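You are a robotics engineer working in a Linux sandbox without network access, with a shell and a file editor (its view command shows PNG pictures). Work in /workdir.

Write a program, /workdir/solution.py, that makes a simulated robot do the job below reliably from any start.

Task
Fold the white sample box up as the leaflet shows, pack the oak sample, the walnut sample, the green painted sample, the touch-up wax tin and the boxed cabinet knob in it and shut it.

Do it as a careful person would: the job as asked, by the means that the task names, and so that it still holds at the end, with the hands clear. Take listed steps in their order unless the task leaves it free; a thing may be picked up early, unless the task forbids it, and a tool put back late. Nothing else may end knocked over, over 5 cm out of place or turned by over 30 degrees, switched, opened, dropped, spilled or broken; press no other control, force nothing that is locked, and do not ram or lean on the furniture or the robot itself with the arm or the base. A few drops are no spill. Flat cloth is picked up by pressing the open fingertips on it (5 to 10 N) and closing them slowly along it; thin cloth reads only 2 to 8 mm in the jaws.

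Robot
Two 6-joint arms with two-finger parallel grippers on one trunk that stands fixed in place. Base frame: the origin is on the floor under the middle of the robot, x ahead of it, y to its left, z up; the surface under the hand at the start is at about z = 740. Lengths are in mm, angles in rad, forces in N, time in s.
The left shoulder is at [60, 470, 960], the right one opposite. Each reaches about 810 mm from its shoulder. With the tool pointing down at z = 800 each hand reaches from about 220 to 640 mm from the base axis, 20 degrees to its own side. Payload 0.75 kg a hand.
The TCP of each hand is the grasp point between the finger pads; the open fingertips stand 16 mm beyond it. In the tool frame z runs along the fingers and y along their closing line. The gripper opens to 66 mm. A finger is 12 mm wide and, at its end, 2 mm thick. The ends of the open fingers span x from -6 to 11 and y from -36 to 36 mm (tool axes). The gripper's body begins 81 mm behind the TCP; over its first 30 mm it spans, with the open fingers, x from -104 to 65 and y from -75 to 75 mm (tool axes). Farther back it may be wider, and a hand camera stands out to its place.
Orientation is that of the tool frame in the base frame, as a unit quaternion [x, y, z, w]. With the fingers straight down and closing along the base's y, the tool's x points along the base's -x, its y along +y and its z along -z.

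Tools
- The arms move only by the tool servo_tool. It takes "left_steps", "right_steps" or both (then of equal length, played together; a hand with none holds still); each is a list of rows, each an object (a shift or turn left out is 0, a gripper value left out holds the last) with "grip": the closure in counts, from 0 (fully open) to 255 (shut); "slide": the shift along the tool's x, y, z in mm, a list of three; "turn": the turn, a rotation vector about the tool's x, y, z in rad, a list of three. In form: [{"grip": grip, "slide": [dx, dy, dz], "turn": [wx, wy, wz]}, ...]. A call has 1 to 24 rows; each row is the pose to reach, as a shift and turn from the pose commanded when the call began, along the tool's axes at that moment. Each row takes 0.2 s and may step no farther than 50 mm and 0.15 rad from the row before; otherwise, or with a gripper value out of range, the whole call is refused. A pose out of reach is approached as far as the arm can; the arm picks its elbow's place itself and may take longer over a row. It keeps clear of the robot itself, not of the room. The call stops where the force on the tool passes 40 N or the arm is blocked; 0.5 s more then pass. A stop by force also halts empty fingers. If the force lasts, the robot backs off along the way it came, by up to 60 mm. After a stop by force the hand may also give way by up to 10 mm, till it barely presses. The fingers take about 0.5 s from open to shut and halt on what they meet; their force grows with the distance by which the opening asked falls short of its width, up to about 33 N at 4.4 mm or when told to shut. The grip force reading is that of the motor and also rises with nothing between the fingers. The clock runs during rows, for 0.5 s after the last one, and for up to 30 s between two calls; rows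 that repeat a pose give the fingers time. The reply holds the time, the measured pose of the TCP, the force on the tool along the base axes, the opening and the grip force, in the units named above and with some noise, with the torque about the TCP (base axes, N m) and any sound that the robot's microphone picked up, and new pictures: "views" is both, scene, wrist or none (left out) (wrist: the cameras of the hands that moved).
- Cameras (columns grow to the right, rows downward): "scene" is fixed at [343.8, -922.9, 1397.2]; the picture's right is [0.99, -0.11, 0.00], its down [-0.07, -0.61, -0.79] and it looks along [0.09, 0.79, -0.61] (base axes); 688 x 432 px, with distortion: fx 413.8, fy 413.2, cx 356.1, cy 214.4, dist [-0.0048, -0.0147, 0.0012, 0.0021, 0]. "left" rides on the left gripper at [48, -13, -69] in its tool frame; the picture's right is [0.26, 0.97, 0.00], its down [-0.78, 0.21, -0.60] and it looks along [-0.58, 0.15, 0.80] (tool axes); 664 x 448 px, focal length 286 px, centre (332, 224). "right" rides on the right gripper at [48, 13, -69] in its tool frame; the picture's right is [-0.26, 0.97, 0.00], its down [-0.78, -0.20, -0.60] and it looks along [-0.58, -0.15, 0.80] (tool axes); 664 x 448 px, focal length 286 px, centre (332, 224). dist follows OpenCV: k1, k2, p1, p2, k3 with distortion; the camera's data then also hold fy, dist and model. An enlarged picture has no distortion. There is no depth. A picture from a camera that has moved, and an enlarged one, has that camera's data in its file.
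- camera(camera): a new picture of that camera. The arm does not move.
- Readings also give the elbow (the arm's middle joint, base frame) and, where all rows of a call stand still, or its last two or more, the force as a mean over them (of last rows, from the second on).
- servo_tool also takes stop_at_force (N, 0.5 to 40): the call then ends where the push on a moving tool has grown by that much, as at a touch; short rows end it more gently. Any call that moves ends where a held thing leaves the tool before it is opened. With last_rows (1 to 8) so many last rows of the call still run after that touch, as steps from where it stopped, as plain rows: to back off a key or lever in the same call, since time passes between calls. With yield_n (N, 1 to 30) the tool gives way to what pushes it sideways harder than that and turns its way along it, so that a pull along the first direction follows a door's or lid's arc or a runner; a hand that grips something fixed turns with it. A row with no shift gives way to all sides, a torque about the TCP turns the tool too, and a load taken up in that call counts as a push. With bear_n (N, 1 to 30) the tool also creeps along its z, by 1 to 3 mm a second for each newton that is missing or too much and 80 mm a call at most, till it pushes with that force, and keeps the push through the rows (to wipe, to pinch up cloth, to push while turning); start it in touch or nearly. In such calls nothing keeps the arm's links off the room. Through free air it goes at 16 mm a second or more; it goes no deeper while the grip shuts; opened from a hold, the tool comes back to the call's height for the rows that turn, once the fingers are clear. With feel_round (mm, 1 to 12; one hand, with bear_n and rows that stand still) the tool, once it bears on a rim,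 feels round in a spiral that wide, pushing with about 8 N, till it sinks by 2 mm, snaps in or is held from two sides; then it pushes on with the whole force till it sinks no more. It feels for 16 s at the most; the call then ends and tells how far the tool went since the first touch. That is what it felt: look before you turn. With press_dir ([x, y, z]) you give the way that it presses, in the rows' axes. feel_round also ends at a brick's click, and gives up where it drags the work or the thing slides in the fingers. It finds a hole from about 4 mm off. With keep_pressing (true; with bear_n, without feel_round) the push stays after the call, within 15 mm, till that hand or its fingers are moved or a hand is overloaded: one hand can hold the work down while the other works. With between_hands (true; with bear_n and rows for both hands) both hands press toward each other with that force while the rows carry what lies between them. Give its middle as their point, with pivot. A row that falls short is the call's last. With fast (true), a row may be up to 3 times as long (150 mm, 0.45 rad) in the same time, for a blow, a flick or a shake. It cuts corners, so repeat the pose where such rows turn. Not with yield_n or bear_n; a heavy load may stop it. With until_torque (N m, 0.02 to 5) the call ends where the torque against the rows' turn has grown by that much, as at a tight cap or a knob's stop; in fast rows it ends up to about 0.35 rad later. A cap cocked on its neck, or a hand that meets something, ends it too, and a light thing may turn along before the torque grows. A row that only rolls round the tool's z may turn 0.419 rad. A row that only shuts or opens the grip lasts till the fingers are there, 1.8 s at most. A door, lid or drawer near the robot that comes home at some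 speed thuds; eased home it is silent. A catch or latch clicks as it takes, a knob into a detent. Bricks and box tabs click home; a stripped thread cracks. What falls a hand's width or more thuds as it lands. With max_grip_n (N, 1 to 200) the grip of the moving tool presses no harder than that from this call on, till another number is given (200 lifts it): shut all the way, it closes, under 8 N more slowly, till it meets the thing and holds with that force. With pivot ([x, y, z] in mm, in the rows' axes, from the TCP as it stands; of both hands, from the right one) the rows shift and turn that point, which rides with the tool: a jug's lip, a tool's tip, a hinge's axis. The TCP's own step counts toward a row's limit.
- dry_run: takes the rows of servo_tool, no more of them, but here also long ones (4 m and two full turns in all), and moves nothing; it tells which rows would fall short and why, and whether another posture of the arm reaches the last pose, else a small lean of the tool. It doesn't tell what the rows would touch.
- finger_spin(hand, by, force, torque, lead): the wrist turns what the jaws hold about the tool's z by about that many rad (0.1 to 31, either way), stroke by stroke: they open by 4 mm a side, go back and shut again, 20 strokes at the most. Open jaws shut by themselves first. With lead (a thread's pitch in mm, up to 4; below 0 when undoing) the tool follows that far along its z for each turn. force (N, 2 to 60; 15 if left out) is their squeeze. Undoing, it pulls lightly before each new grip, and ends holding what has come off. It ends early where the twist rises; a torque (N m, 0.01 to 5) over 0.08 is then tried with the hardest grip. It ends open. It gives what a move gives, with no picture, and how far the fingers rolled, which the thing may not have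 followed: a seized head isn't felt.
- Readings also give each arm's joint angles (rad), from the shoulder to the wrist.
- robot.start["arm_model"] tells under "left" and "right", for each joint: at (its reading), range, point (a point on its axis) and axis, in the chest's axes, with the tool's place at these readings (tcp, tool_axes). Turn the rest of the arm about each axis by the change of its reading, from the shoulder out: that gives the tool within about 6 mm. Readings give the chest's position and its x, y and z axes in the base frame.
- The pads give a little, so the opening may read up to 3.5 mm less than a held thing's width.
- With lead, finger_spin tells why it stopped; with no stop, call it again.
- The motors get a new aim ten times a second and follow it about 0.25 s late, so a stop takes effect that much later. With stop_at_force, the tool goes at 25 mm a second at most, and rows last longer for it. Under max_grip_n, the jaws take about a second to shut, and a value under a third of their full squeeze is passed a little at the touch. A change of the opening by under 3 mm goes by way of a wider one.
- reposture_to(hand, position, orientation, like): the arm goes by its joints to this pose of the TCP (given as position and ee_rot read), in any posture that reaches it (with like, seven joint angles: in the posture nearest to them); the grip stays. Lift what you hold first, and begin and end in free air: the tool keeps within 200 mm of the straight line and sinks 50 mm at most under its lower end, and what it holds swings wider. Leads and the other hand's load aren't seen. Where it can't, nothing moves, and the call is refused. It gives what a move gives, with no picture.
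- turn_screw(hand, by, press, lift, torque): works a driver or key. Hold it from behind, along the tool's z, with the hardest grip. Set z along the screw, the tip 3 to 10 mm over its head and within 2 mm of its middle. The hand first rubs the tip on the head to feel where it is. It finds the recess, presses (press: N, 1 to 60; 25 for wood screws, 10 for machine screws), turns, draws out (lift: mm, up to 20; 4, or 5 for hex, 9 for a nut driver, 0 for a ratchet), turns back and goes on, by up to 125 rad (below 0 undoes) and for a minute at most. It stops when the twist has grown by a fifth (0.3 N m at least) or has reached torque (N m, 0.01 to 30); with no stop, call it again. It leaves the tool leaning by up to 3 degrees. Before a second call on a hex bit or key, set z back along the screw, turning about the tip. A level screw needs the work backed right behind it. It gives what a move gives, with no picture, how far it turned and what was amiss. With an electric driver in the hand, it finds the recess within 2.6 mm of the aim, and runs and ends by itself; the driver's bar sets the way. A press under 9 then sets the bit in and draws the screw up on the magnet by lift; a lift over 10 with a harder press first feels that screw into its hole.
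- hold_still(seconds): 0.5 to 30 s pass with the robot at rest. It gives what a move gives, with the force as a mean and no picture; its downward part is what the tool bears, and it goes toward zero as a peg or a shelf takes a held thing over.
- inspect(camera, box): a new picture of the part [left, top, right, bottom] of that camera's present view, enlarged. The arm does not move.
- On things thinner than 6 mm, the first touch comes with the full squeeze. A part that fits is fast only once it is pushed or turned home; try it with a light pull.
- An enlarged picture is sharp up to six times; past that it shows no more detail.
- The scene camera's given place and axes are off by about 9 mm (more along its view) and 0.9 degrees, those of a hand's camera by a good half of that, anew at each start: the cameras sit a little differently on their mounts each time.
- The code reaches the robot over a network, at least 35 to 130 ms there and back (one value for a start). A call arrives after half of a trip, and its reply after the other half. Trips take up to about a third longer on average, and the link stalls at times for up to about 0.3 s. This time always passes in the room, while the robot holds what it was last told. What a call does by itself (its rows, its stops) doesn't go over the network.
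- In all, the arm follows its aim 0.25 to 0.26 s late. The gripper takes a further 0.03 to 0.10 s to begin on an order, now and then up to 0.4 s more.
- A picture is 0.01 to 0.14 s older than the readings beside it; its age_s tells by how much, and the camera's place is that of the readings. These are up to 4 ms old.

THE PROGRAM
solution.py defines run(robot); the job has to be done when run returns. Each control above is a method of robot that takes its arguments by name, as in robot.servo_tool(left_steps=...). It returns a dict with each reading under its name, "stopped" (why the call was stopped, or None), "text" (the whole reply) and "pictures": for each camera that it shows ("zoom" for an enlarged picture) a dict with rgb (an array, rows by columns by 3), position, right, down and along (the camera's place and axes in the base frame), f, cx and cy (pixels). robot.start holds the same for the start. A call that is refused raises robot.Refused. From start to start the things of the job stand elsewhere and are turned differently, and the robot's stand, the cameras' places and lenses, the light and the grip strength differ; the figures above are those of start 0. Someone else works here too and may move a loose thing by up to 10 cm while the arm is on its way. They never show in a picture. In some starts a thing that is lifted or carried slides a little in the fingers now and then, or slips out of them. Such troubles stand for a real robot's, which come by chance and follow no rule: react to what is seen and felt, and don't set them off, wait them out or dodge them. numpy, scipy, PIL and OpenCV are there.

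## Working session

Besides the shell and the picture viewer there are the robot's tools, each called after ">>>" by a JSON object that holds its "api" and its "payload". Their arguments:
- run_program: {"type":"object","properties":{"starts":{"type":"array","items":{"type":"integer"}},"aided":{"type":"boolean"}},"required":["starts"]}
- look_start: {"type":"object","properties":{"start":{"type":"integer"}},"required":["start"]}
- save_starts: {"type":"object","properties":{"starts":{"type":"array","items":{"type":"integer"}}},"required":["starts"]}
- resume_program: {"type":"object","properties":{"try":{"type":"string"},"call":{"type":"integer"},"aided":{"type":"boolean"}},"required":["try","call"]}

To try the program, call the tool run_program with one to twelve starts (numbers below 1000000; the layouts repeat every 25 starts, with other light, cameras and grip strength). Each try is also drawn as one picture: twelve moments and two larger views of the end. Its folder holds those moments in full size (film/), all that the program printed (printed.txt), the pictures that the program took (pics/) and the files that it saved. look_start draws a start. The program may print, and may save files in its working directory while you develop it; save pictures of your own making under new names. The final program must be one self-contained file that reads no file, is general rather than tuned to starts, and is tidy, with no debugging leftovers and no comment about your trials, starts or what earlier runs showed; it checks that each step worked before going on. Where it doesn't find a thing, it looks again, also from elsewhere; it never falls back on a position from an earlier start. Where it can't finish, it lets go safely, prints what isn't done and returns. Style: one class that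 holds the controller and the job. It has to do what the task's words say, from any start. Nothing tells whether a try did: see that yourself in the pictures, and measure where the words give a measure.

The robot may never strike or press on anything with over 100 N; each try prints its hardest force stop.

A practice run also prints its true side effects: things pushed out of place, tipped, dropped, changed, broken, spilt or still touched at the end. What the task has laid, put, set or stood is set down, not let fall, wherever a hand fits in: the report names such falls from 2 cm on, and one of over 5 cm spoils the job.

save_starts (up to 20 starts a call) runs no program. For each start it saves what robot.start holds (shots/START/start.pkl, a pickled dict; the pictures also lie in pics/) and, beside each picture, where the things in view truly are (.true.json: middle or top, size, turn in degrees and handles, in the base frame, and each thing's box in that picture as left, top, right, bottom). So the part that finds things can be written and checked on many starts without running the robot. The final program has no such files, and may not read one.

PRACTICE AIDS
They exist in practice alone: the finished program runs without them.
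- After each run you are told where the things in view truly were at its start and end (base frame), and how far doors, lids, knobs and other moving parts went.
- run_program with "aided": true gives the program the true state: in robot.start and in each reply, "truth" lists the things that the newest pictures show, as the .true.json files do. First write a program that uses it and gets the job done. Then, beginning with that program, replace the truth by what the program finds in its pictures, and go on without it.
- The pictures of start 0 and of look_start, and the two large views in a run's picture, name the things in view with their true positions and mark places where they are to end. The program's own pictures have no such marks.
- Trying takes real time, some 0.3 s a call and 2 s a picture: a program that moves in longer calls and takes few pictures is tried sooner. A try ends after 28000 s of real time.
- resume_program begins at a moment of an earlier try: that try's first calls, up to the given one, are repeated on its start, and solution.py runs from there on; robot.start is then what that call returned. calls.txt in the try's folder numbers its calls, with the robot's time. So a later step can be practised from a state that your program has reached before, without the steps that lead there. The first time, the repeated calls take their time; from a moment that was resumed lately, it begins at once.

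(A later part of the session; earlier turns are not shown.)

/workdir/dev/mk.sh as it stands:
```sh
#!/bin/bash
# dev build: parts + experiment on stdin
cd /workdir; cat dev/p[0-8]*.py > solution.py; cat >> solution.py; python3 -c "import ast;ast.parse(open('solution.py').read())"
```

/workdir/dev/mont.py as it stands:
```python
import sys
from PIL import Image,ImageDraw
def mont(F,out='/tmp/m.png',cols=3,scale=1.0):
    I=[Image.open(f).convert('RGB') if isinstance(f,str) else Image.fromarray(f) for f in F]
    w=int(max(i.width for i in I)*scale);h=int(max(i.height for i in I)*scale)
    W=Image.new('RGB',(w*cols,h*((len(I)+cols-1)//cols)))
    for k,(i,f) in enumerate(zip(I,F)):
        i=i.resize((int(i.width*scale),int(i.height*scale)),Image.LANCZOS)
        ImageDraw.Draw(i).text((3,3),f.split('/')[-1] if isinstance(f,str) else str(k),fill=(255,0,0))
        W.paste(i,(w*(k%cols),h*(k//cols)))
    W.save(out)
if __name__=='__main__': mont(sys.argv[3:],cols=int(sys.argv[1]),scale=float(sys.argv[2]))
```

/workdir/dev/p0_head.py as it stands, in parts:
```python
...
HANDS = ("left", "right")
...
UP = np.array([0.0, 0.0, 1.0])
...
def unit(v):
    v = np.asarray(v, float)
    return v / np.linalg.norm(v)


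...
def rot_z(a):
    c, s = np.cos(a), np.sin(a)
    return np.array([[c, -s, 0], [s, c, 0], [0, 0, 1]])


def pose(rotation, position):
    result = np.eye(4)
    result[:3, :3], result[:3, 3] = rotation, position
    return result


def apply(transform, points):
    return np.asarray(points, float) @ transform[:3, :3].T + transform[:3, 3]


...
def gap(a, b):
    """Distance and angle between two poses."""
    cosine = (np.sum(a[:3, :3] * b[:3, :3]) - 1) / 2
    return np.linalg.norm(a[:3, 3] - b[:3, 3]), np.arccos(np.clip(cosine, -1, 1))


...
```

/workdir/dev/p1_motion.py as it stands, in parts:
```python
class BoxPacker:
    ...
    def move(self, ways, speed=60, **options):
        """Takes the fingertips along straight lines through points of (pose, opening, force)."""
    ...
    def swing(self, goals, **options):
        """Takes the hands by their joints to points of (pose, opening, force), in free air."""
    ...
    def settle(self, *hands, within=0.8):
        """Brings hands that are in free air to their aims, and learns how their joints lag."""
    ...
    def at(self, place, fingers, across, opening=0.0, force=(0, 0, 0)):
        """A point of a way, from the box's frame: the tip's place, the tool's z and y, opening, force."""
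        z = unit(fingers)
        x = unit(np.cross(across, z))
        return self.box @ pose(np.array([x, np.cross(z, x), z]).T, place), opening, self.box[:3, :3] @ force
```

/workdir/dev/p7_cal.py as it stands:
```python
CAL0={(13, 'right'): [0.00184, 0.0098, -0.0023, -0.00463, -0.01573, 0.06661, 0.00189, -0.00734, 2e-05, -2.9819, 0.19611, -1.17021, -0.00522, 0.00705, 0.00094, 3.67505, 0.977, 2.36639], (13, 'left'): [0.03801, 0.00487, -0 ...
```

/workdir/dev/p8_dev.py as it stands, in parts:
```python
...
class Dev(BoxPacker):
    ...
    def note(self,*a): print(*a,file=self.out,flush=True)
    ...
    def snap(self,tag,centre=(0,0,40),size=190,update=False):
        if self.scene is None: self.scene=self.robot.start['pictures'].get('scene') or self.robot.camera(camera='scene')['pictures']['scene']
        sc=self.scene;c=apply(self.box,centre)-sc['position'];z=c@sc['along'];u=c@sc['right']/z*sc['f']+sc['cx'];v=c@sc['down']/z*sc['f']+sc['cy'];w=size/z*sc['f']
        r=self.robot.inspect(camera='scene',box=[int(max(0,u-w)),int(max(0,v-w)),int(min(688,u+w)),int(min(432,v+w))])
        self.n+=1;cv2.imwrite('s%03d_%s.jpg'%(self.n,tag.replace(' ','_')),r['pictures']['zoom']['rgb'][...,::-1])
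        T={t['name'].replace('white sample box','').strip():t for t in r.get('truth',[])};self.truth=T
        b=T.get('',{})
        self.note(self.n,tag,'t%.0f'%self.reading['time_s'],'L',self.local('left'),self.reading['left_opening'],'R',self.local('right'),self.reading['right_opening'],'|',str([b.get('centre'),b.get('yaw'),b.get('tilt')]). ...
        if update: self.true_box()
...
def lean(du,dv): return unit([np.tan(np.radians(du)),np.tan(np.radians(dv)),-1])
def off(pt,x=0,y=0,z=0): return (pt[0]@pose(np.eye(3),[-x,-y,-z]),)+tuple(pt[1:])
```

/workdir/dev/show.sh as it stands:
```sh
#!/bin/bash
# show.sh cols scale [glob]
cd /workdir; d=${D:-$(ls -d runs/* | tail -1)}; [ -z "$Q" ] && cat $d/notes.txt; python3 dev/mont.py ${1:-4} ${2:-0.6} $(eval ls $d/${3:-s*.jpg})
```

View /tmp/m.png

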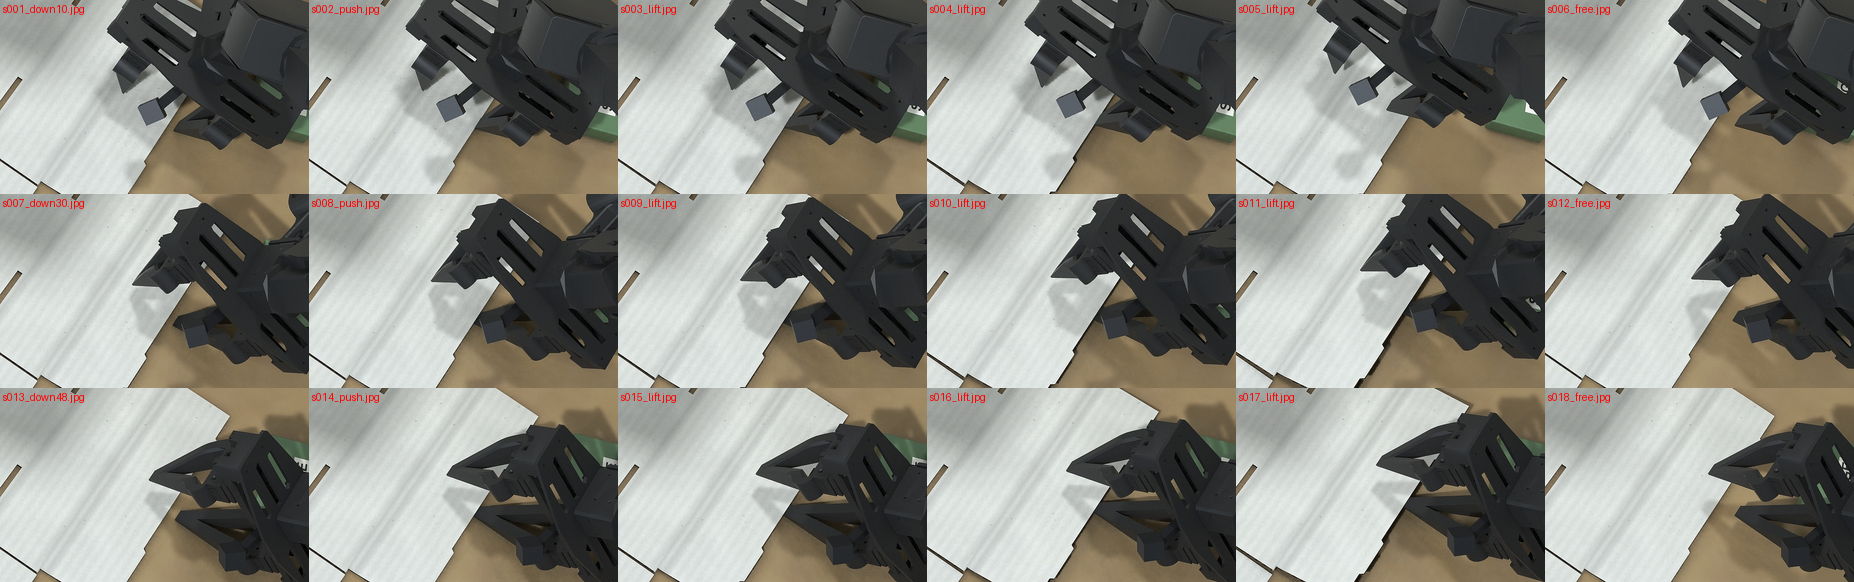

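```bash
cd /workdir; dev/mk.sh <<'E'
def run(robot):
    s=Dev(robot)
    for h in HANDS: s.errors[h]=np.array(CAL0[13,h])
    s.box=pose(rot_z(0),[401.9,-25.7,740])
    D=lambda z,f=0:s.at((-30,0,z),lean(0,0),(0,1,0),60,(0,0,-f))
    s.swing({'left':s.at((0,300,150),lean(0,0),(0,1,0)),'right':D(80)})
    s.move({'right':[D(15)]});s.settle('right');s.move({'right':[D(3),D(3,6)]});s.snap('press')
    s.box=pose(rot_z(np.radians(-20)),[380,-40,740])
    s.move({'right':[D(3,6)]},speed=30);s.snap('dragged');s.move({'right':[D(3),D(60)]});s.snap('off',update=True)
    L=lambda z,f=0:s.at((20,50,z),lean(25,-20),(1,1,0),10,(0,0,-f))
    def R(a,r,f=0,fz=0,t=20,dz=0):
        c,n=np.cos(np.radians(a)),np.sin(np.radians(a))
        return off(s.at((111.5+r*c,-65,1+r*n+dz),lean(-t,15),(-1,0,np.tan(np.radians(t))),50,(-f*c,0,-f*n-fz)),y=-25)
    s.swing({'left':L(80),'right':R(0,62,dz=60)})
    s.move({'left':[L(15)],'right':[R(0,62,dz=10)]});s.settle(*HANDS)
    s.move({'left':[L(5),L(5,12)],'right':[R(0,62),R(0,62,0,3)]},speed=20)
    C=((110,-20,20),120);s.snap('down',*C)
    s.move({'right':[R(0,55,0,2),R(0,55,3,2),R(0,55,5,1)]},speed=20);s.snap('push',*C)
    for a in(15,30,45):
        s.move({'right':[R(a,55,4)]},speed=15);s.snap('lift',*C)
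    s.move({'right':[R(48,42,1)]},speed=15);s.snap('in',*C)
    s.move({'right':[R(70,35)]},speed=25);s.snap('70',*C)
    s.move({'right':[R(15,45)]},speed=25);s.snap('rel',*C)
    for a in(90,110,130):
        s.move({'right':[R(60,40,t=10),R(a,45,t=10)]},speed=25);s.snap('fold%d'%a,*C)
        s.move({'right':[R(60,40,t=10),R(30,40,t=20)]},speed=25);s.snap('rel',*C)
    s.move({'right':[R(60,100,t=10)]});s.snap('free',*C)
    s.reading=robot.hold_still(seconds=10);s.snap('wait',*C)
E
```

```text
(no output)
```

>>> {"api": "run_program", "payload": {"starts": [13], "aided": true}}

```text
start 13: the program crashed; ended at 11 s after 12 calls; force stops 0; side effects: none; picture: runs/009_start13/film.png
truly, at the start (base frame, mm): white sample box middle [402.0, -26.0, 741.0], turned 0.0 degrees; oak sample middle [318.0, -321.0, 749.0], turned 34.0 degrees; white sample box inside top [402.0, -24.0, 743.0], turned 0.0 degrees; walnut sample middle [674.0, -273.0, 749.0], turned -25.0 degrees; green painted sample middle [477.0, -297.0, 749.0], turned 20.0 degrees; touch-up wax tin middle [464.0, 543.0, 750.0], turned -27.0 degrees; boxed cabinet knob middle [399.0, 433.0, 752.0], turned 70.0 degrees; white sample box left front ear middle [263.0, -143.0, 741.0], turned to -0.0 degrees (shut 90.0, open 0.0); white sample box front wall middle [402.0, -145.0, 741.0], turned to -0.0 degrees (shut 90.0, open 0.0); white sample box wall top middle [402.0, -176.0, 741.0], turned to -0.0 degrees (shut 90.0, open 0.0); white sample box lid middle [402.0, 208.0, 741.0], turned to 0.0 degrees (shut 90.0, open 0.0); white sample box inner wall middle [402.0, -206.0, 741.0], turned to -0.0 degrees (shut 90.0, open 0.0); white sample box left lid wing middle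 [274.0, 211.0, 741.0], turned to 0.0 degrees (shut 90.0, open 0.0); white sample box left side middle [263.0, -26.0, 741.0], turned to 0.0 degrees (shut 90.0, open 0.0); white sample box back wall middle [402.0, 94.0, 741.0], turned to -0.0 degrees (shut 90.0, open 0.0); white sample box lid flap middle [402.0, 317.0, 741.0], turned to 0.0 degrees (shut 90.0, open 0.0)
truly, at the end (base frame, mm): white sample box middle [399.0, -27.0, 741.0], turned -1.0 degrees; oak sample middle [318.0, -321.0, 749.0], turned 34.0 degrees; white sample box inside top [399.0, -25.0, 743.0], turned -1.0 degrees; walnut sample middle [674.0, -273.0, 749.0], turned -25.0 degrees; green painted sample middle [477.0, -297.0, 749.0], turned 20.0 degrees; touch-up wax tin middle [464.0, 543.0, 750.0], turned -27.0 degrees; boxed cabinet knob middle [399.0, 433.0, 752.0], turned 70.0 degrees; white sample box left side middle [260.0, -25.0, 742.0], turned to 0.0 degrees (shut 90.0, open 0.0); white sample box front wall middle [398.0, -146.0, 742.0], turned to 0.0 degrees (shut 90.0, open 0.0); white sample box back wall middle [400.0, 93.0, 741.0], turned to 0.0 degrees (shut 90.0, open 0.0); white sample box lid flap middle [402.0, 316.0, 741.0], turned to 0.0 degrees (shut 90.0, open 0.0); white sample box left front ear middle [259.0, -143.0, 742.0], turned to 0.0 degrees (shut 90.0, open 0.0); white sample box wall top middle [397.0, -177.0, 742.0], turned to -0.0 degrees (shut 90.0, open 0.0); white sample box left back ear middle [261.0, 92.0, 742.0], turned to 0.0 degrees (shut 90.0, open 0.0); white sample box lid middle [401.0, 207.0, 741.0], turned to -0.0 degrees (shut 90.0, open 0.0); white sample box inner wall middle [397.0, -207.0, 742.0], turned to -0.0 degrees (shut 90.0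, open 0.0)
truly, parts that move: white sample box left front ear turns from 90 (shut) to 0 (open) degrees: -0 at the start, -0 to -0 on the way, 0 at the end; white sample box front wall turns from 90 (shut) to 0 (open) degrees: -0 at the start, -0 to -0 on the way, 0 at the end; white sample box wall top turns from 90 (shut) to 0 (open) degrees: -0 at the start, -0 to -0 on the way, -0 at the end; white sample box lid turns from 90 (shut) to 0 (open) degrees: 0 at the start, 0 to 0 on the way, -0 at the end; white sample box inner wall turns from 90 (shut) to 0 (open) degrees: -0 at the start, -0 to -0 on the way, -0 at the end; white sample box left lid wing turns from 90 (shut) to 0 (open) degrees: 0 at the start, 0 to 0 on the way, 0 at the end; white sample box left side turns from 90 (shut) to 0 (open) degrees: 0 at the start, 0 to 0 on the way, 0 at the end; white sample box back wall turns from 90 (shut) to 0 (open) degrees: -0 at the start, -0 to -0 on the way, 0 at the end
Traceback (most recent call last):
  File "solution.py", line 288, in run
    s.swing({'left':L(80),'right':R(0,62,dz=60)})
    ~~~~~~~^^^^^^^^^^^^^^^^^^^^^^^^^^^^^^^^^^^^^^
  File "solution.py", line 217, in swing
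    raise Unfinished("a hand cannot reach")
<run_path>.Unfinished: a hand cannot reach
```

```bash
cd /workdir; dev/show.sh 5 0.5
```

```text
1 press t7 L [ -1.3 300.2 147.8] 0.0 R [-31.4  -1.    2. ] 60.0 | [[402, -26, 741], 0, 0] 
2 dragged t9 L [-88.3 302.8 147.5] 0.0 R [-25.6  -0.8   2.1] 60.1 | [[399, -27, 741], -1, 0] 
3 off t11 L [-88.4 302.9 147.3] 0.0 R [-29.2   1.2  62.8] 60.0 | [[399, -27, 741], -1, 0] 
```

View /tmp/m.png

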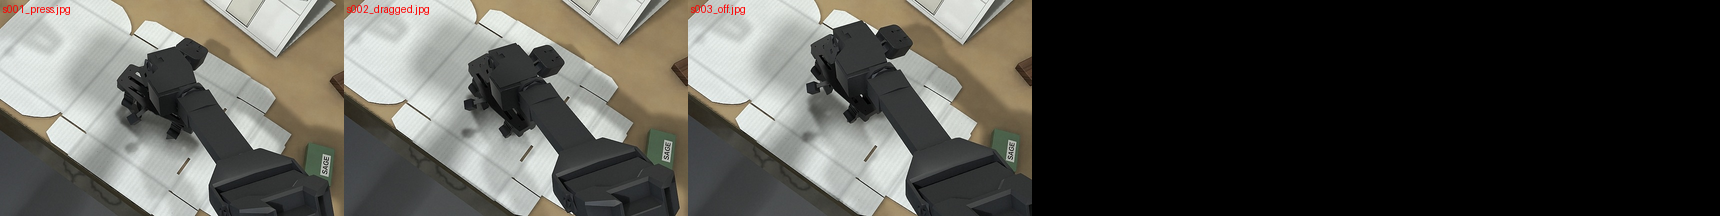

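```bash
cd /workdir; dev/mk.sh <<'E'
def run(robot):
    s=Dev(robot)
    for h in HANDS: s.errors[h]=np.array(CAL0[13,h])
    s.box=pose(rot_z(0),[401.9,-25.7,740])
    D=lambda z,f=0:s.at((-30,-20,z),lean(0,0),(0,1,0),o,(0,0,-f))
    E=lambda z,f=0:s.at((-30,190,z),lean(0,0),(0,1,0),o,(0,0,-f))
    o=10
    s.swing({'left':E(80),'right':D(80)})
    for f,d in((3,30),(8,-30),(16,30)):
        s.move({'right':[D(12)]});s.settle('right');s.move({'right':[D(2),D(2,f)]})
        s.box[0,3]+=d
        s.move({'right':[D(2,f)]},speed=20);s.snap('dragged%d'%f);s.note(s.reading['right_ft_force']);s.move({'right':[D(3),D(20)]});s.snap('off',update=True)
    for f,B in((6,pose(rot_z(np.radians(-10)),[400,-40,740])),(12,pose(rot_z(np.radians(-20)),[380,-40,740]))):
        s.move({'right':[D(12)],'left':[E(12)]});s.settle(*HANDS);s.move({'right':[D(2),D(2,f)],'left':[E(4),E(4,f)]})
        s.box=B
        s.move({'right':[D(2,f)],'left':[E(4,f)]},speed=20);s.snap('both%d'%f);s.move({'right':[D(3),D(20)],'left':[E(4),E(20)]});s.snap('off',update=True)
E
```

```text
(no output)
```

>>> {"api": "run_program", "payload": {"starts": [13], "aided": true}}

```text
start 13: the program ran to its end; ended at 39 s after 45 calls; force stops 0; side effects: none; picture: runs/010_start13/film.png
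truly, at the start (base frame, mm): white sample box middle [402.0, -26.0, 741.0], turned 0.0 degrees; oak sample middle [318.0, -321.0, 749.0], turned 34.0 degrees; white sample box inside top [402.0, -24.0, 743.0], turned 0.0 degrees; walnut sample middle [674.0, -273.0, 749.0], turned -25.0 degrees; green painted sample middle [477.0, -297.0, 749.0], turned 20.0 degrees; touch-up wax tin middle [464.0, 543.0, 750.0], turned -27.0 degrees; boxed cabinet knob middle [399.0, 433.0, 752.0], turned 70.0 degrees; white sample box left front ear middle [263.0, -143.0, 741.0], turned to -0.0 degrees (shut 90.0, open 0.0); white sample box front wall middle [402.0, -145.0, 741.0], turned to -0.0 degrees (shut 90.0, open 0.0); white sample box wall top middle [402.0, -176.0, 741.0], turned to -0.0 degrees (shut 90.0, open 0.0); white sample box lid middle [402.0, 208.0, 741.0], turned to 0.0 degrees (shut 90.0, open 0.0); white sample box inner wall middle [402.0, -206.0, 741.0], turned to -0.0 degrees (shut 90.0, open 0.0); white sample box left lid wing middle [274.0, 211.0, 741.0], turned to 0.0 degrees (shut 90.0, open 0.0); white sample box left side middle [263.0, -26.0, 741.0], turned to 0.0 degrees (shut 90.0, open 0.0); white sample box back wall middle [402.0, 94.0, 741.0], turned to -0.0 degrees (shut 90.0, open 0.0); white sample box lid flap middle [402.0, 317.0, 741.0], turned to 0.0 degrees (shut 90.0, open 0.0)
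truly, at the end (base frame, mm): white sample box middle [400.0, -43.0, 742.0], turned -11.0 degrees; oak sample middle [318.0, -321.0, 749.0], turned 34.0 degrees; white sample box inside top [401.0, -41.0, 743.0], turned -11.0 degrees; walnut sample middle [674.0, -273.0, 749.0], turned -25.0 degrees; green painted sample middle [477.0, -297.0, 749.0], turned 20.0 degrees; touch-up wax tin middle [464.0, 543.0, 750.0], turned -27.0 degrees; boxed cabinet knob middle [399.0, 433.0, 752.0], turned 70.0 degrees; white sample box lid middle [444.0, 186.0, 741.0], turned to -0.0 degrees (shut 90.0, open 0.0); white sample box back wall middle [423.0, 74.0, 741.0], turned to 0.0 degrees (shut 90.0, open 0.0); white sample box left side middle [264.0, -17.0, 742.0], turned to 0.3 degrees (shut 90.0, open 0.0); white sample box front wall middle [378.0, -160.0, 742.0], turned to -0.0 degrees (shut 90.0, open 0.0); white sample box left lid wing middle [319.0, 214.0, 742.0], turned to 0.6 degrees (shut 90.0, open 0.0); white sample box left front ear middle [242.0, -132.0, 742.0], turned to 0.0 degrees (shut 90.0, open 0.0); white sample box left back ear middle [286.0, 99.0, 742.0], turned to 0.2 degrees (shut 90.0, open 0.0); white sample box wall top middle [372.0, -191.0, 741.0], turned to 0.0 degrees (shut 90.0, open 0.0); white sample box lid flap middle [465.0, 294.0, 742.0], turned to 0.4 degrees (shut 90.0, open 0.0)
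truly, parts that move: white sample box left front ear turns from 90 (shut) to 0 (open) degrees: -0 at the start, -0 to -0 on the way, 0 at the end; white sample box front wall turns from 90 (shut) to 0 (open) degrees: -0 at the start, -0 to -0 on the way, -0 at the end; white sample box wall top turns from 90 (shut) to 0 (open) degrees: -0 at the start, -0 to -0 on the way, 0 at the end; white sample box lid turns from 90 (shut) to 0 (open) degrees: 0 at the start, 0 to 0 on the way, -0 at the end; white sample box inner wall turns from 90 (shut) to 0 (open) degrees: -0 at the start, -0 to -0 on the way, 0 at the end; white sample box left lid wing turns from 90 (shut) to 0 (open) degrees: 0 at the start, 0 to 0.6 on the way, 0.6 at the end; white sample box left side turns from 90 (shut) to 0 (open) degrees: 0 at the start, 0 to 0.3 on the way, 0.3 at the end; white sample box back wall turns from 90 (shut) to 0 (open) degrees: -0 at the start, -0 to -0 on the way, 0 at the end
```

```bash
cd /workdir; dev/show.sh 5 0.5; tail -1 $(ls -d runs/* | tail -1)/calls.txt
```

```text
1 dragged3 t7 L [-60.  191.6  77.3] 10.3 R [-38.1 -14.    1.9] 9.2 | [[418, -22, 741], 1, 0] 
[-9.3, -8.4, 7.3]
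2 off t8 L [-60.1 191.7  77.2] 10.3 R [-29.  -20.7  16.2] 9.3 | [[419, -22, 741], 1, 0] 
3 dragged8 t15 L [-15.  188.6  76.3] 10.3 R [-22.4 -26.    2. ] 9.2 | [[403, -25, 741], 0, 0] 
[7.4, 6.9, 1.1]
4 off t16 L [-15.1 188.6  76.2] 10.3 R [-30.7 -19.9  21.9] 9.3 | [[402, -25, 741], 0, 0] 
5 dragged16 t21 L [-63.  190.3  75.7] 10.3 R [-48.2 -12.6   1.6] 9.2 | [[415, -16, 741], 0, 0] LS0 LBE0 LW0
[-13.9, -10.3, 21.4]
6 off t22 L [-63.1 190.4  75.6] 10.3 R [-28.7 -20.7  17.3] 9.3 | [[418, -16, 741], 0, 0] LS0 LBE0 LW0
7 both6 t30 L [-32.6 192.6   3.4] 10.3 R [-25.8 -21.1   1.8] 9.2 | [[408, -35, 741], -6, 0] LS0 LBE0 LW0
8 off t31 L [-29.2 190.2  20.4] 10.3 R [-31.  -23.8  17.3] 9.3 | [[408, -35, 741], -6, 0] LS0 LBE0 LW0
9 both12 t38 L [-39.1 188.1   3.1] 10.2 R [ -9.5 -24.2   1.7] 9.2 | [[403, -44, 741], -10, 0] LS0 LBE0 LW0 FLAP0
10 off t39 L [-29.7 190.8  19.5] 10.3 R [-33.1 -21.1  15.8] 9.3 | [[400, -43, 742], -11, 0] LS0 LBE0 LW0 FLAP0
45 39.1 s inspect
```

```bash
cd /workdir; cat >> dev/p8_dev.py <<'E'
def drag(s,B,f=5,mu=.6,n=3):
    P={'right':(-30,-50),'left':(-30,200)}
    for k in range(n):
        d,a=gap(s.box,B)
        if d<4 and a<.02: break
        pt=lambda h,z,F=(0,0,0):s.at((*P[h],z),lean(0,0),(0,1,0),10,F)
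        s.move({h:[pt(h,15),pt(h,3),pt(h,3,(0,0,-f))] for h in HANDS})
        F={h:B[:3,:3].T@(unit(apply(B,(*P[h],0))-apply(s.box,(*P[h],0)))*mu*f-UP*f) for h in HANDS}
        w={h:[pt(h,3,F[h])] for h in HANDS};s.box=B
        s.move({h:w[h]+[pt(h,3,F[h]),pt(h,3,F[h]),pt(h,3),pt(h,20)] for h in HANDS},speed=40);s.snap('drag',update=True)
E
dev/mk.sh <<'E'
def run(robot):
    s=Dev(robot)
    for h in HANDS: s.errors[h]=np.array(CAL0[13,h])
    s.box=pose(rot_z(0),[401.9,-25.7,740])
    drag(s,pose(rot_z(np.radians(-22)),[370,-45,740]))
    L=lambda z,f=0:s.at((0,60,z),lean(25,-20),(1,1,0),10,(0,0,-f))
    def R(a,r,f=0,fz=0,t=20,dz=0):
        c,n=np.cos(np.radians(a)),np.sin(np.radians(a))
        return off(s.at((111.5+r*c,-65,1+r*n+dz),lean(-t,15),(-1,0,np.tan(np.radians(t))),50,(-f*c,0,-f*n-fz)),y=-25)
    s.swing({'left':L(80),'right':R(0,62,dz=60)})
    s.move({'left':[L(15)],'right':[R(0,62,dz=10)]});s.settle(*HANDS)
    s.move({'left':[L(5),L(5,12)],'right':[R(0,62),R(0,62,0,3)]},speed=20)
    C=((110,-20,20),120);s.snap('down',*C)
    s.move({'right':[R(0,55,0,2),R(0,55,3,2),R(0,55,5,1)]},speed=20);s.snap('push',*C)
    for a in(15,30,45):
        s.move({'right':[R(a,55,4)]},speed=15);s.snap('lift',*C)
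    s.move({'right':[R(48,42,1)]},speed=15);s.snap('in',*C)
    s.move({'right':[R(70,35)]},speed=25);s.snap('70',*C)
    s.move({'right':[R(15,45)]},speed=25);s.snap('rel',*C)
    for a in(90,110,130):
        s.move({'right':[R(60,40,t=10),R(a,45,t=10)]},speed=25);s.snap('fold%d'%a,*C)
        s.move({'right':[R(60,40,t=10),R(30,40,t=20)]},speed=25);s.snap('rel',*C)
    s.move({'right':[R(60,100,t=10)]});s.snap('free',*C)
    s.reading=robot.hold_still(seconds=10);s.snap('wait',*C)
E
```

```text
(no output)
```

>>> {"api": "run_program", "payload": {"starts": [13], "aided": true}}

```text
start 13: the program ran to its end; ended at 65 s after 47 calls; force stops 0; side effects: sample box is still touched; picture: runs/011_start13/film.png
truly, at the start (base frame, mm): white sample box middle [402.0, -26.0, 741.0], turned 0.0 degrees; oak sample middle [318.0, -321.0, 749.0], turned 34.0 degrees; white sample box inside top [402.0, -24.0, 743.0], turned 0.0 degrees; walnut sample middle [674.0, -273.0, 749.0], turned -25.0 degrees; green painted sample middle [477.0, -297.0, 749.0], turned 20.0 degrees; touch-up wax tin middle [464.0, 543.0, 750.0], turned -27.0 degrees; boxed cabinet knob middle [399.0, 433.0, 752.0], turned 70.0 degrees; white sample box left front ear middle [263.0, -143.0, 741.0], turned to -0.0 degrees (shut 90.0, open 0.0); white sample box front wall middle [402.0, -145.0, 741.0], turned to -0.0 degrees (shut 90.0, open 0.0); white sample box wall top middle [402.0, -176.0, 741.0], turned to -0.0 degrees (shut 90.0, open 0.0); white sample box lid middle [402.0, 208.0, 741.0], turned to 0.0 degrees (shut 90.0, open 0.0); white sample box inner wall middle [402.0, -206.0, 741.0], turned to -0.0 degrees (shut 90.0, open 0.0); white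 sample box left lid wing middle [274.0, 211.0, 741.0], turned to 0.0 degrees (shut 90.0, open 0.0); white sample box left side middle [263.0, -26.0, 741.0], turned to 0.0 degrees (shut 90.0, open 0.0); white sample box back wall middle [402.0, 94.0, 741.0], turned to -0.0 degrees (shut 90.0, open 0.0); white sample box lid flap middle [402.0, 317.0, 741.0], turned to 0.0 degrees (shut 90.0, open 0.0)
truly, at the end (base frame, mm): white sample box middle [372.0, -46.0, 741.0], turned -22.0 degrees; oak sample middle [318.0, -321.0, 749.0], turned 34.0 degrees; white sample box inside top [373.0, -44.0, 743.0], turned -22.0 degrees; green painted sample middle [477.0, -297.0, 749.0], turned 20.0 degrees; touch-up wax tin middle [464.0, 543.0, 750.0], turned -27.0 degrees; boxed cabinet knob middle [399.0, 433.0, 752.0], turned 70.0 degrees; white sample box back wall middle [416.0, 65.0, 741.0], turned to 0.1 degrees (shut 90.0, open 0.0); white sample box right front ear middle [457.0, -207.0, 742.0], turned to 0.0 degrees (shut 90.0, open 0.0); white sample box right side middle [501.0, -98.0, 742.0], turned to 0.2 degrees (shut 90.0, open 0.0); white sample box left back ear middle [287.0, 115.0, 742.0], turned to 0.2 degrees (shut 90.0, open 0.0); white sample box left side middle [243.0, 6.0, 742.0], turned to 0.2 degrees (shut 90.0, open 0.0); white sample box right back ear middle [545.0, 12.0, 742.0], turned to 0.3 degrees (shut 90.0, open 0.0); white sample box lid middle [459.0, 171.0, 742.0], turned to -0.1 degrees (shut 90.0, open 0.0); white sample box front wall middle [328.0, -157.0, 742.0], turned to 0.1 degrees (shut 90.0, open 0.0); white sample box wall top middle [316.0, -185.0, 742.0], turned to 0.0 degrees (shut 90.0, open 0.0); white sample box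 left lid wing middle [341.0, 222.0, 742.0], turned to 0.4 degrees (shut 90.0, open 0.0)
truly, parts that move: white sample box left front ear turns from 90 (shut) to 0 (open) degrees: -0 at the start, -0 to -0 on the way, 0 at the end; white sample box front wall turns from 90 (shut) to 0 (open) degrees: -0 at the start, -0 to 0.1 on the way, 0.1 at the end; white sample box wall top turns from 90 (shut) to 0 (open) degrees: -0 at the start, -0 to -0 on the way, 0 at the end; white sample box lid turns from 90 (shut) to 0 (open) degrees: 0 at the start, -0.1 to 0 on the way, -0.1 at the end; white sample box inner wall turns from 90 (shut) to 0 (open) degrees: -0 at the start, -0 to -0 on the way, -0 at the end; white sample box left lid wing turns from 90 (shut) to 0 (open) degrees: 0 at the start, 0 to 0.4 on the way, 0.4 at the end; white sample box left side turns from 90 (shut) to 0 (open) degrees: 0 at the start, 0 to 0.2 on the way, 0.2 at the end; white sample box back wall turns from 90 (shut) to 0 (open) degrees: -0 at the start, -0 to 0.1 on the way, 0.1 at the end
```

```bash
cd /workdir; dev/show.sh 5 0.5
```

```text
1 drag t8 L [-30.1 200.8  17.2] 10.0 R [-33.1 -53.6  14.2] 10.0 | [[384, -44, 742], -14, 0] LS0 LW0 RW0
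2 drag t11 L [-29.4 202.3  16.8] 10.0 R [-34.9 -53.1  14.3] 10.0 | [[379, -46, 742], -18, 0] LS0 LBE0 LW0
3 drag t14 L [-30.4 202.1  16.7] 10.0 R [-33.9 -53.   15. ] 10.0 | [[375, -46, 742], -20, 0] LS0 LBE0 FW0 LW0
4 down t24 L [-1.  60.6  6.6] 9.9 R [150.6 -64.4   9.7] 49.9 | [[375, -46, 741], -20, 0] LS0 RS0 LBE0 RBE0 FW0 BW0 LID0
5 push t25 L [-1.8 61.   6.4] 10.2 R [140.6 -65.7   9.9] 51.0 | [[374, -46, 741], -21, 0] LS0 LBE0 RBE0 FW0 BW0 LID0
6 lift t27 L [-2.8 60.3  6.5] 10.2 R [116.  -56.7  21.2] 49.9 | [[372, -46, 741], -22, 0] LS0 RS0 LBE0 RBE0 FW0 BW0 LID0
7 lift t29 L [-2.8 60.3  6.3] 10.2 R [113.  -57.4  33.5] 49.9 | [[372, -46, 741], -22, 0] LS0 RS0 LBE0 RBE0 FW0 BW0 LID0
8 lift t30 L [-2.8 60.3  6.3] 10.2 R [110.9 -59.6  44.2] 49.9 | [[372, -46, 741], -22, 0] LS0 RS0 LBE0 RBE0 FW0 BW0 LID0
9 in t32 L [-2.8 60.3  6.3] 10.2 R [110.  -61.3  41.2] 49.9 | [[372, -46, 741], -22, 0] LS0 RS0 LBE0 RBE0 FW0 BW0 LID0
10 70 t33 L [-2.8 60.3  6.3] 10.2 R [100.8 -64.2  43.9] 49.9 | [[372, -46, 741], -22, 0] LS0 RS0 LBE0 RBE0 FW0 BW0 LID0
11 rel t35 L [-2.8 60.3  6.3] 10.2 R [131.3 -62.9  25.8] 49.9 | [[372, -46, 741], -22, 0] LS0 RS0 LBE0 RBE0 FW0 BW0 LID0
12 fold90 t38 L [-2.7 60.3  6.3] 10.2 R [ 87.3 -64.1  52.8] 49.9 | [[372, -46, 741], -22, 0] LS0 RS0 LBE0 RBE0 FW0 BW0
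13 rel t40 L [-2.7 60.3  6.4] 10.2 R [122.4 -63.6  34.4] 49.9 | [[372, -46, 741], -22, 0] LS0 RS0 LBE0 RBE0 FW0 BW0 LID0
14 fold110 t43 L [-2.7 60.3  6.4] 10.2 R [ 71.7 -63.6  50.4] 49.9 | [[372, -46, 741], -22, 0] LS0 RS0 LBE0 RBE0 FW0 BW0
15 rel t46 L [-2.7 60.3  6.4] 10.2 R [122.9 -63.4  33.7] 49.9 | [[372, -46, 741], -22, 0] LS0 RS0 LBE0 RBE0 FW0 BW0 LID0
16 fold130 t50 L [-2.7 60.3  6.4] 10.2 R [ 58.4 -63.4  43.4] 49.9 | [[372, -46, 741], -22, 0] LS0 RS0 LBE0 RBE0 FW0 BW0
17 rel t53 L [-2.6 60.3  6.4] 10.2 R [122.5 -62.7  34.6] 49.9 | [[372, -46, 741], -22, 0] LS0 RS0 LBE0 RBE0 FW0 BW0 LID0
18 free t54 L [-2.6 60.3  6.4] 10.2 R [137.  -65.4  92.5] 49.9 | [[372, -46, 741], -22, 0] LS0 RS0 LBE0 RBE0 FW0 BW0 LID0
19 wait t65 L [-2.5 60.3  6.4] 10.2 R [135.7 -65.6  93.4] 49.9 | [[372, -46, 741], -22, 0] LS0 RS0 LBE0 RBE0 FW0 BW0 LID0
```

View /tmp/m.png

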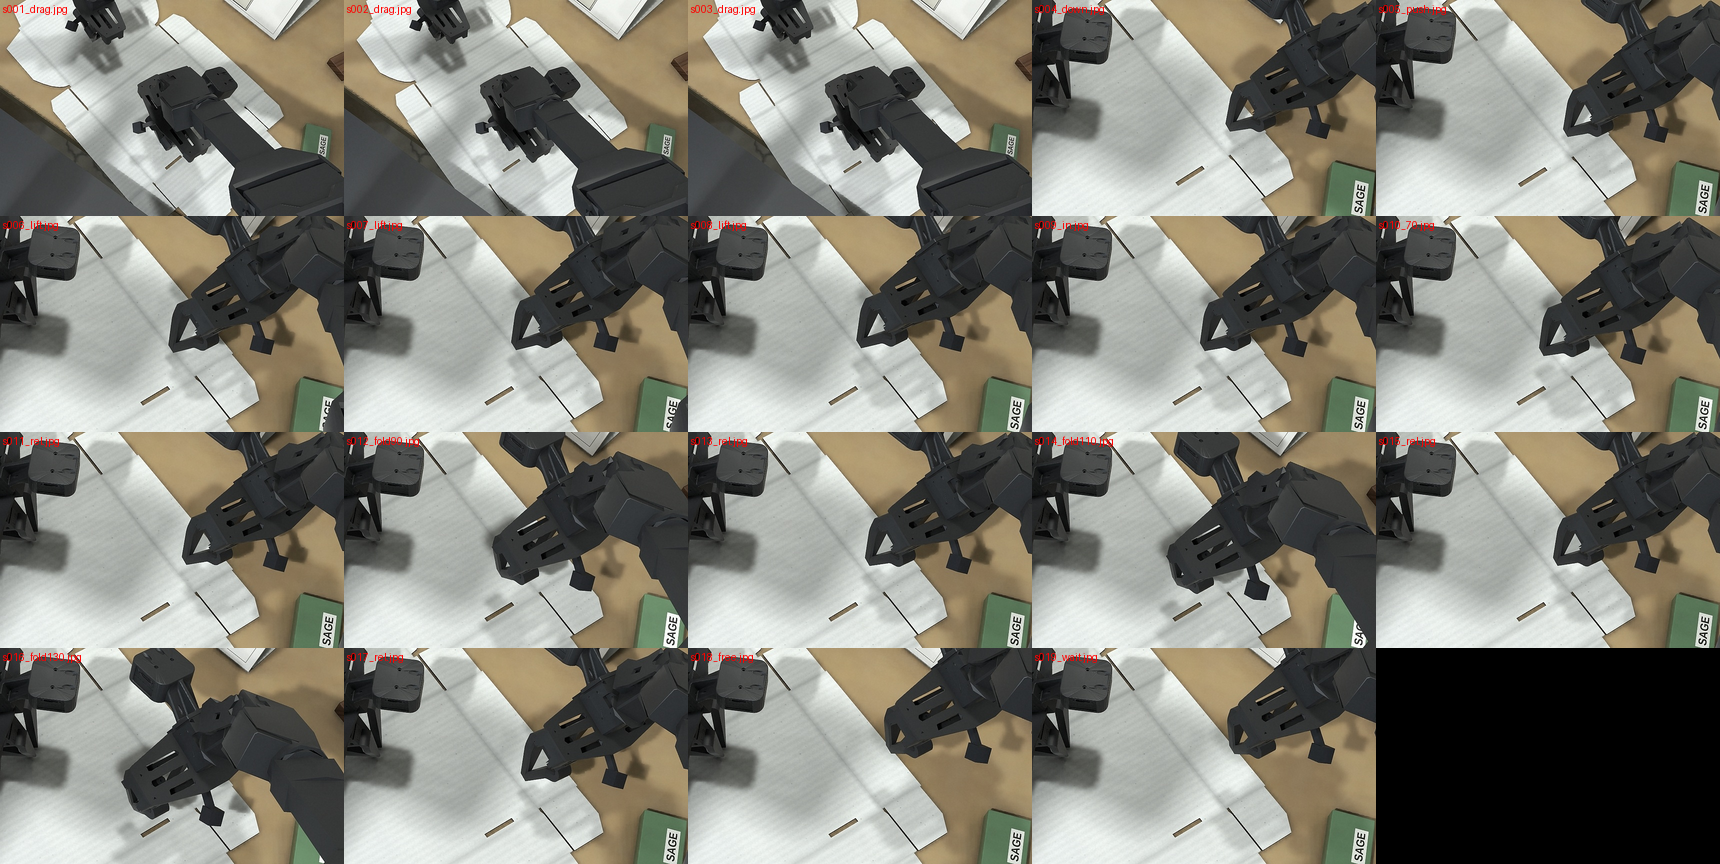

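```bash
cd /workdir; sed -i "s/T\[k\]\['now'\]!=0/abs(T[k]['now'])>=1/" dev/p8_dev.py; dev/mk.sh <<'E'
def run(robot):
    s=Dev(robot)
    for h in HANDS: s.errors[h]=np.array(CAL0[13,h])
    s.errors['left'][11]-=1.3;s.errors['right'][11]+=1
    s.box=pose(rot_z(0),[401.9,-25.7,740])
    drag(s,pose(rot_z(np.radians(-5)),[465,-45,740]),mu=1.1,f=4,n=2)
    L=lambda z,f=0,g=0:s.at((-30,50,z),lean(10,28),(0,1,0),4,(-g,0,-f))
    def R(a,r,f=0,fz=0,dz=0,t=None):
        t=T if t is None else t
        c,n=np.cos(np.radians(a)),np.sin(np.radians(a))
        return off(s.at((-111.5-r*c,50,1+r*n+dz),lean(t,0),(1,0,0),50,(f*c,0,-f*n-fz)),y=-25)
    T=20
    s.swing({'right':L(80),'left':R(0,62,dz=60)})
    s.move({'right':[L(15),L(5),L(5,14)]})
    C=((-110,40,20),120)
    for T,F in((20,4),(20,8),(32,4),(32,8),(45,4),(45,8)):
        s.move({'left':[R(0,66,dz=20),R(0,62,dz=8)]});s.settle('left')
        s.move({'left':[R(0,62),R(0,62,0,3),R(0,55,0,2),R(0,55,F/2,2),R(0,55,F,1)]},speed=20);s.snap('push%d_%d'%(T,F),*C)
        s.move({'left':[R(8,55,F)]},speed=10);s.snap('lift',*C)
        s.move({'left':[R(20,55,F)]},speed=10);s.snap('lift',*C,update=True)
        if s.truth['left side']['now']>8: break
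    else: return
    s.move({'left':[R(40,55,F)]},speed=15);s.snap('lift',*C)
    s.move({'left':[R(48,42,1)]},speed=15);s.snap('in',*C)
    s.move({'left':[R(70,35)]},speed=25);s.snap('70',*C)
    s.move({'left':[R(15,45)]},speed=25);s.snap('rel',*C)
    for a in(90,110,130):
        s.move({'left':[R(60,40),R(a,45)]},speed=25);s.snap('fold%d'%a,*C)
        s.move({'left':[R(60,40),R(30,40)]},speed=25);s.snap('rel',*C)
    s.move({'left':[R(60,100)]});s.snap('free',*C)
    s.reading=robot.hold_still(seconds=10);s.snap('wait',*C)
E
```

```text
(no output)
```

>>> {"api": "run_program", "payload": {"starts": [13], "aided": true}}

```text
start 13: the program ran to its end; ended at 73 s after 74 calls; force stops 0; side effects: sample box is still touched; picture: runs/012_start13/film.png
truly, at the start (base frame, mm): white sample box middle [402.0, -26.0, 741.0], turned 0.0 degrees; oak sample middle [318.0, -321.0, 749.0], turned 34.0 degrees; white sample box inside top [402.0, -24.0, 743.0], turned 0.0 degrees; walnut sample middle [674.0, -273.0, 749.0], turned -25.0 degrees; green painted sample middle [477.0, -297.0, 749.0], turned 20.0 degrees; touch-up wax tin middle [464.0, 543.0, 750.0], turned -27.0 degrees; boxed cabinet knob middle [399.0, 433.0, 752.0], turned 70.0 degrees; white sample box left front ear middle [263.0, -143.0, 741.0], turned to -0.0 degrees (shut 90.0, open 0.0); white sample box front wall middle [402.0, -145.0, 741.0], turned to -0.0 degrees (shut 90.0, open 0.0); white sample box wall top middle [402.0, -176.0, 741.0], turned to -0.0 degrees (shut 90.0, open 0.0); white sample box lid middle [402.0, 208.0, 741.0], turned to 0.0 degrees (shut 90.0, open 0.0); white sample box inner wall middle [402.0, -206.0, 741.0], turned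 to -0.0 degrees (shut 90.0, open 0.0); white sample box left lid wing middle [274.0, 211.0, 741.0], turned to 0.0 degrees (shut 90.0, open 0.0); white sample box left side middle [263.0, -26.0, 741.0], turned to 0.0 degrees (shut 90.0, open 0.0); white sample box back wall middle [402.0, 94.0, 741.0], turned to -0.0 degrees (shut 90.0, open 0.0); white sample box lid flap middle [402.0, 317.0, 741.0], turned to 0.0 degrees (shut 90.0, open 0.0)
truly, at the end (base frame, mm): white sample box middle [478.0, -48.0, 741.0], turned -4.0 degrees; oak sample middle [318.0, -321.0, 749.0], turned 34.0 degrees; white sample box inside top [478.0, -46.0, 743.0], turned -4.0 degrees; walnut sample middle [674.0, -273.0, 749.0], turned -25.0 degrees; green painted sample middle [477.0, -297.0, 749.0], turned 20.0 degrees; touch-up wax tin middle [464.0, 543.0, 750.0], turned -27.0 degrees; boxed cabinet knob middle [399.0, 433.0, 752.0], turned 70.0 degrees; white sample box back wall middle [486.0, 71.0, 741.0], turned to 0.0 degrees (shut 90.0, open 0.0); white sample box left side middle [339.0, -39.0, 741.0], turned to 0.0 degrees (shut 90.0, open 0.0); white sample box left back ear middle [347.0, 79.0, 742.0], turned to 0.3 degrees (shut 90.0, open 0.0); white sample box front wall middle [470.0, -167.0, 742.0], turned to 0.1 degrees (shut 90.0, open 0.0); white sample box right side middle [617.0, -57.0, 742.0], turned to 0.2 degrees (shut 90.0, open 0.0); white sample box right back ear middle [625.0, 60.0, 742.0], turned to 0.3 degrees (shut 90.0, open 0.0); white sample box left front ear middle [332.0, -156.0, 742.0], turned to 0.2 degrees (shut 90.0, open 0.0); white sample box lid middle [494.0, 185.0, 742.0], turned to -0.0 degrees (shut 90.0, open 0.0); white sample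 box wall top middle [468.0, -198.0, 742.0], turned to -0.0 degrees (shut 90.0, open 0.0)
truly, parts that move: white sample box left front ear turns from 90 (shut) to 0 (open) degrees: -0 at the start, -0 to 0.2 on the way, 0.2 at the end; white sample box front wall turns from 90 (shut) to 0 (open) degrees: -0 at the start, -0 to 0.2 on the way, 0.1 at the end; white sample box wall top turns from 90 (shut) to 0 (open) degrees: -0 at the start, -0 to -0 on the way, -0 at the end; white sample box lid turns from 90 (shut) to 0 (open) degrees: 0 at the start, -0.1 to 0 on the way, -0 at the end; white sample box inner wall turns from 90 (shut) to 0 (open) degrees: -0 at the start, -0 to -0 on the way, 0 at the end; white sample box left lid wing turns from 90 (shut) to 0 (open) degrees: 0 at the start, 0 to 0.2 on the way, 0.2 at the end; white sample box left side turns from 90 (shut) to 0 (open) degrees: 0 at the start, 0 to 3.1 on the way, 0 at the end; white sample box back wall turns from 90 (shut) to 0 (open) degrees: -0 at the start, -0 to 0.1 on the way, 0 at the end
STOPPED stopped in row 11 (left hand): the arm was blocked (hand on the other arm); the commanded pose is now the measured one
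```

```bash
cd /workdir; dev/show.sh 6 0.42
```

```text
1 drag t8 L [-27.4 205.   15.9] 10.0 R [-28.9 -51.5  16. ] 10.0 | [[458, -40, 741], -1, 0] 
2 drag t12 L [-29.  204.5  15.1] 10.0 R [-28.1 -53.4  14.2] 10.0 | [[472, -47, 741], -3, 0] 
3 push20_4 t25 L [-121.1   63.    12.5] 50.1 R [-29.6  50.7   5.2] 3.3 | [[472, -46, 741], -3, 0] 
4 lift t26 L [-120.1   62.4   19.7] 50.1 R [-29.6  50.7   5.2] 3.3 | [[472, -46, 741], -3, 0] 
5 lift t28 L [-120.4   62.1   28.9] 50.1 R [-29.5  50.8   5.1] 3.3 | [[472, -46, 741], -3, 0] 
6 push20_8 t34 L [-137.5   56.1    8.1] 51.4 R [-26.5  49.6   5.3] 2.9 | [[476, -47, 741], -3, 0] 
7 lift t35 L [-136.9   56.1   11. ] 51.4 R [-26.1  49.7   5.2] 2.9 | [[476, -47, 741], -3, 0] LS3
8 lift t37 L [-103.6   77.3   24.4] 50.1 R [-26.   49.5   5.2] 2.9 | [[476, -47, 741], -3, 0] 
9 push32_4 t44 L [-144.    50.9   13.4] 50.9 R [-30.5  49.7   5.1] 3.0 | [[476, -47, 741], -3, 0] 
10 lift t45 L [-122.1   65.    21.6] 50.1 R [-30.5  49.8   5.2] 3.0 | [[476, -47, 741], -3, 0] 
11 lift t47 L [-122.1   65.7   30.4] 50.1 R [-30.4  49.9   5.2] 3.1 | [[476, -47, 741], -3, 0] 
12 push32_8 t53 L [-142.2   52.8   13.3] 51.4 R [-29.3  49.4   5.2] 2.9 | [[478, -47, 741], -4, 0] 
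13 lift t55 L [-106.7   79.    21.1] 50.1 R [-28.3  49.2   5.2] 2.9 | [[478, -48, 741], -4, 0] 
14 lift t56 L [-103.1   79.7   31.1] 50.1 R [-28.3  49.2   5.2] 3.0 | [[478, -48, 741], -4, 0] 
15 push45_4 t62 L [-158.1   50.4   34.5] 50.1 R [-31.1  49.5   5.2] 3.0 | [[478, -48, 741], -4, 0] 
16 lift t63 L [-158.4   56.7   37. ] 50.1 R [-31.1  49.5   5.2] 3.0 | [[478, -48, 741], -4, 0] 
17 lift t65 L [-159.    56.1   45.5] 50.1 R [-31.1  49.5   5.2] 3.0 | [[478, -48, 741], -4, 0] 
18 push45_8 t69 L [-159.    54.7   48.3] 50.1 R [-31.1  49.4   5.2] 3.0 | [[478, -48, 741], -4, 0] 
19 lift t71 L [-158.8   54.9   62.6] 50.1 R [-31.1  49.4   5.2] 3.0 | [[478, -48, 741], -4, 0] 
20 lift t73 L [-160.    56.1   67.4] 50.1 R [-31.1  49.4   5.2] 3.0 | [[478, -48, 741], -4, 0] 
```

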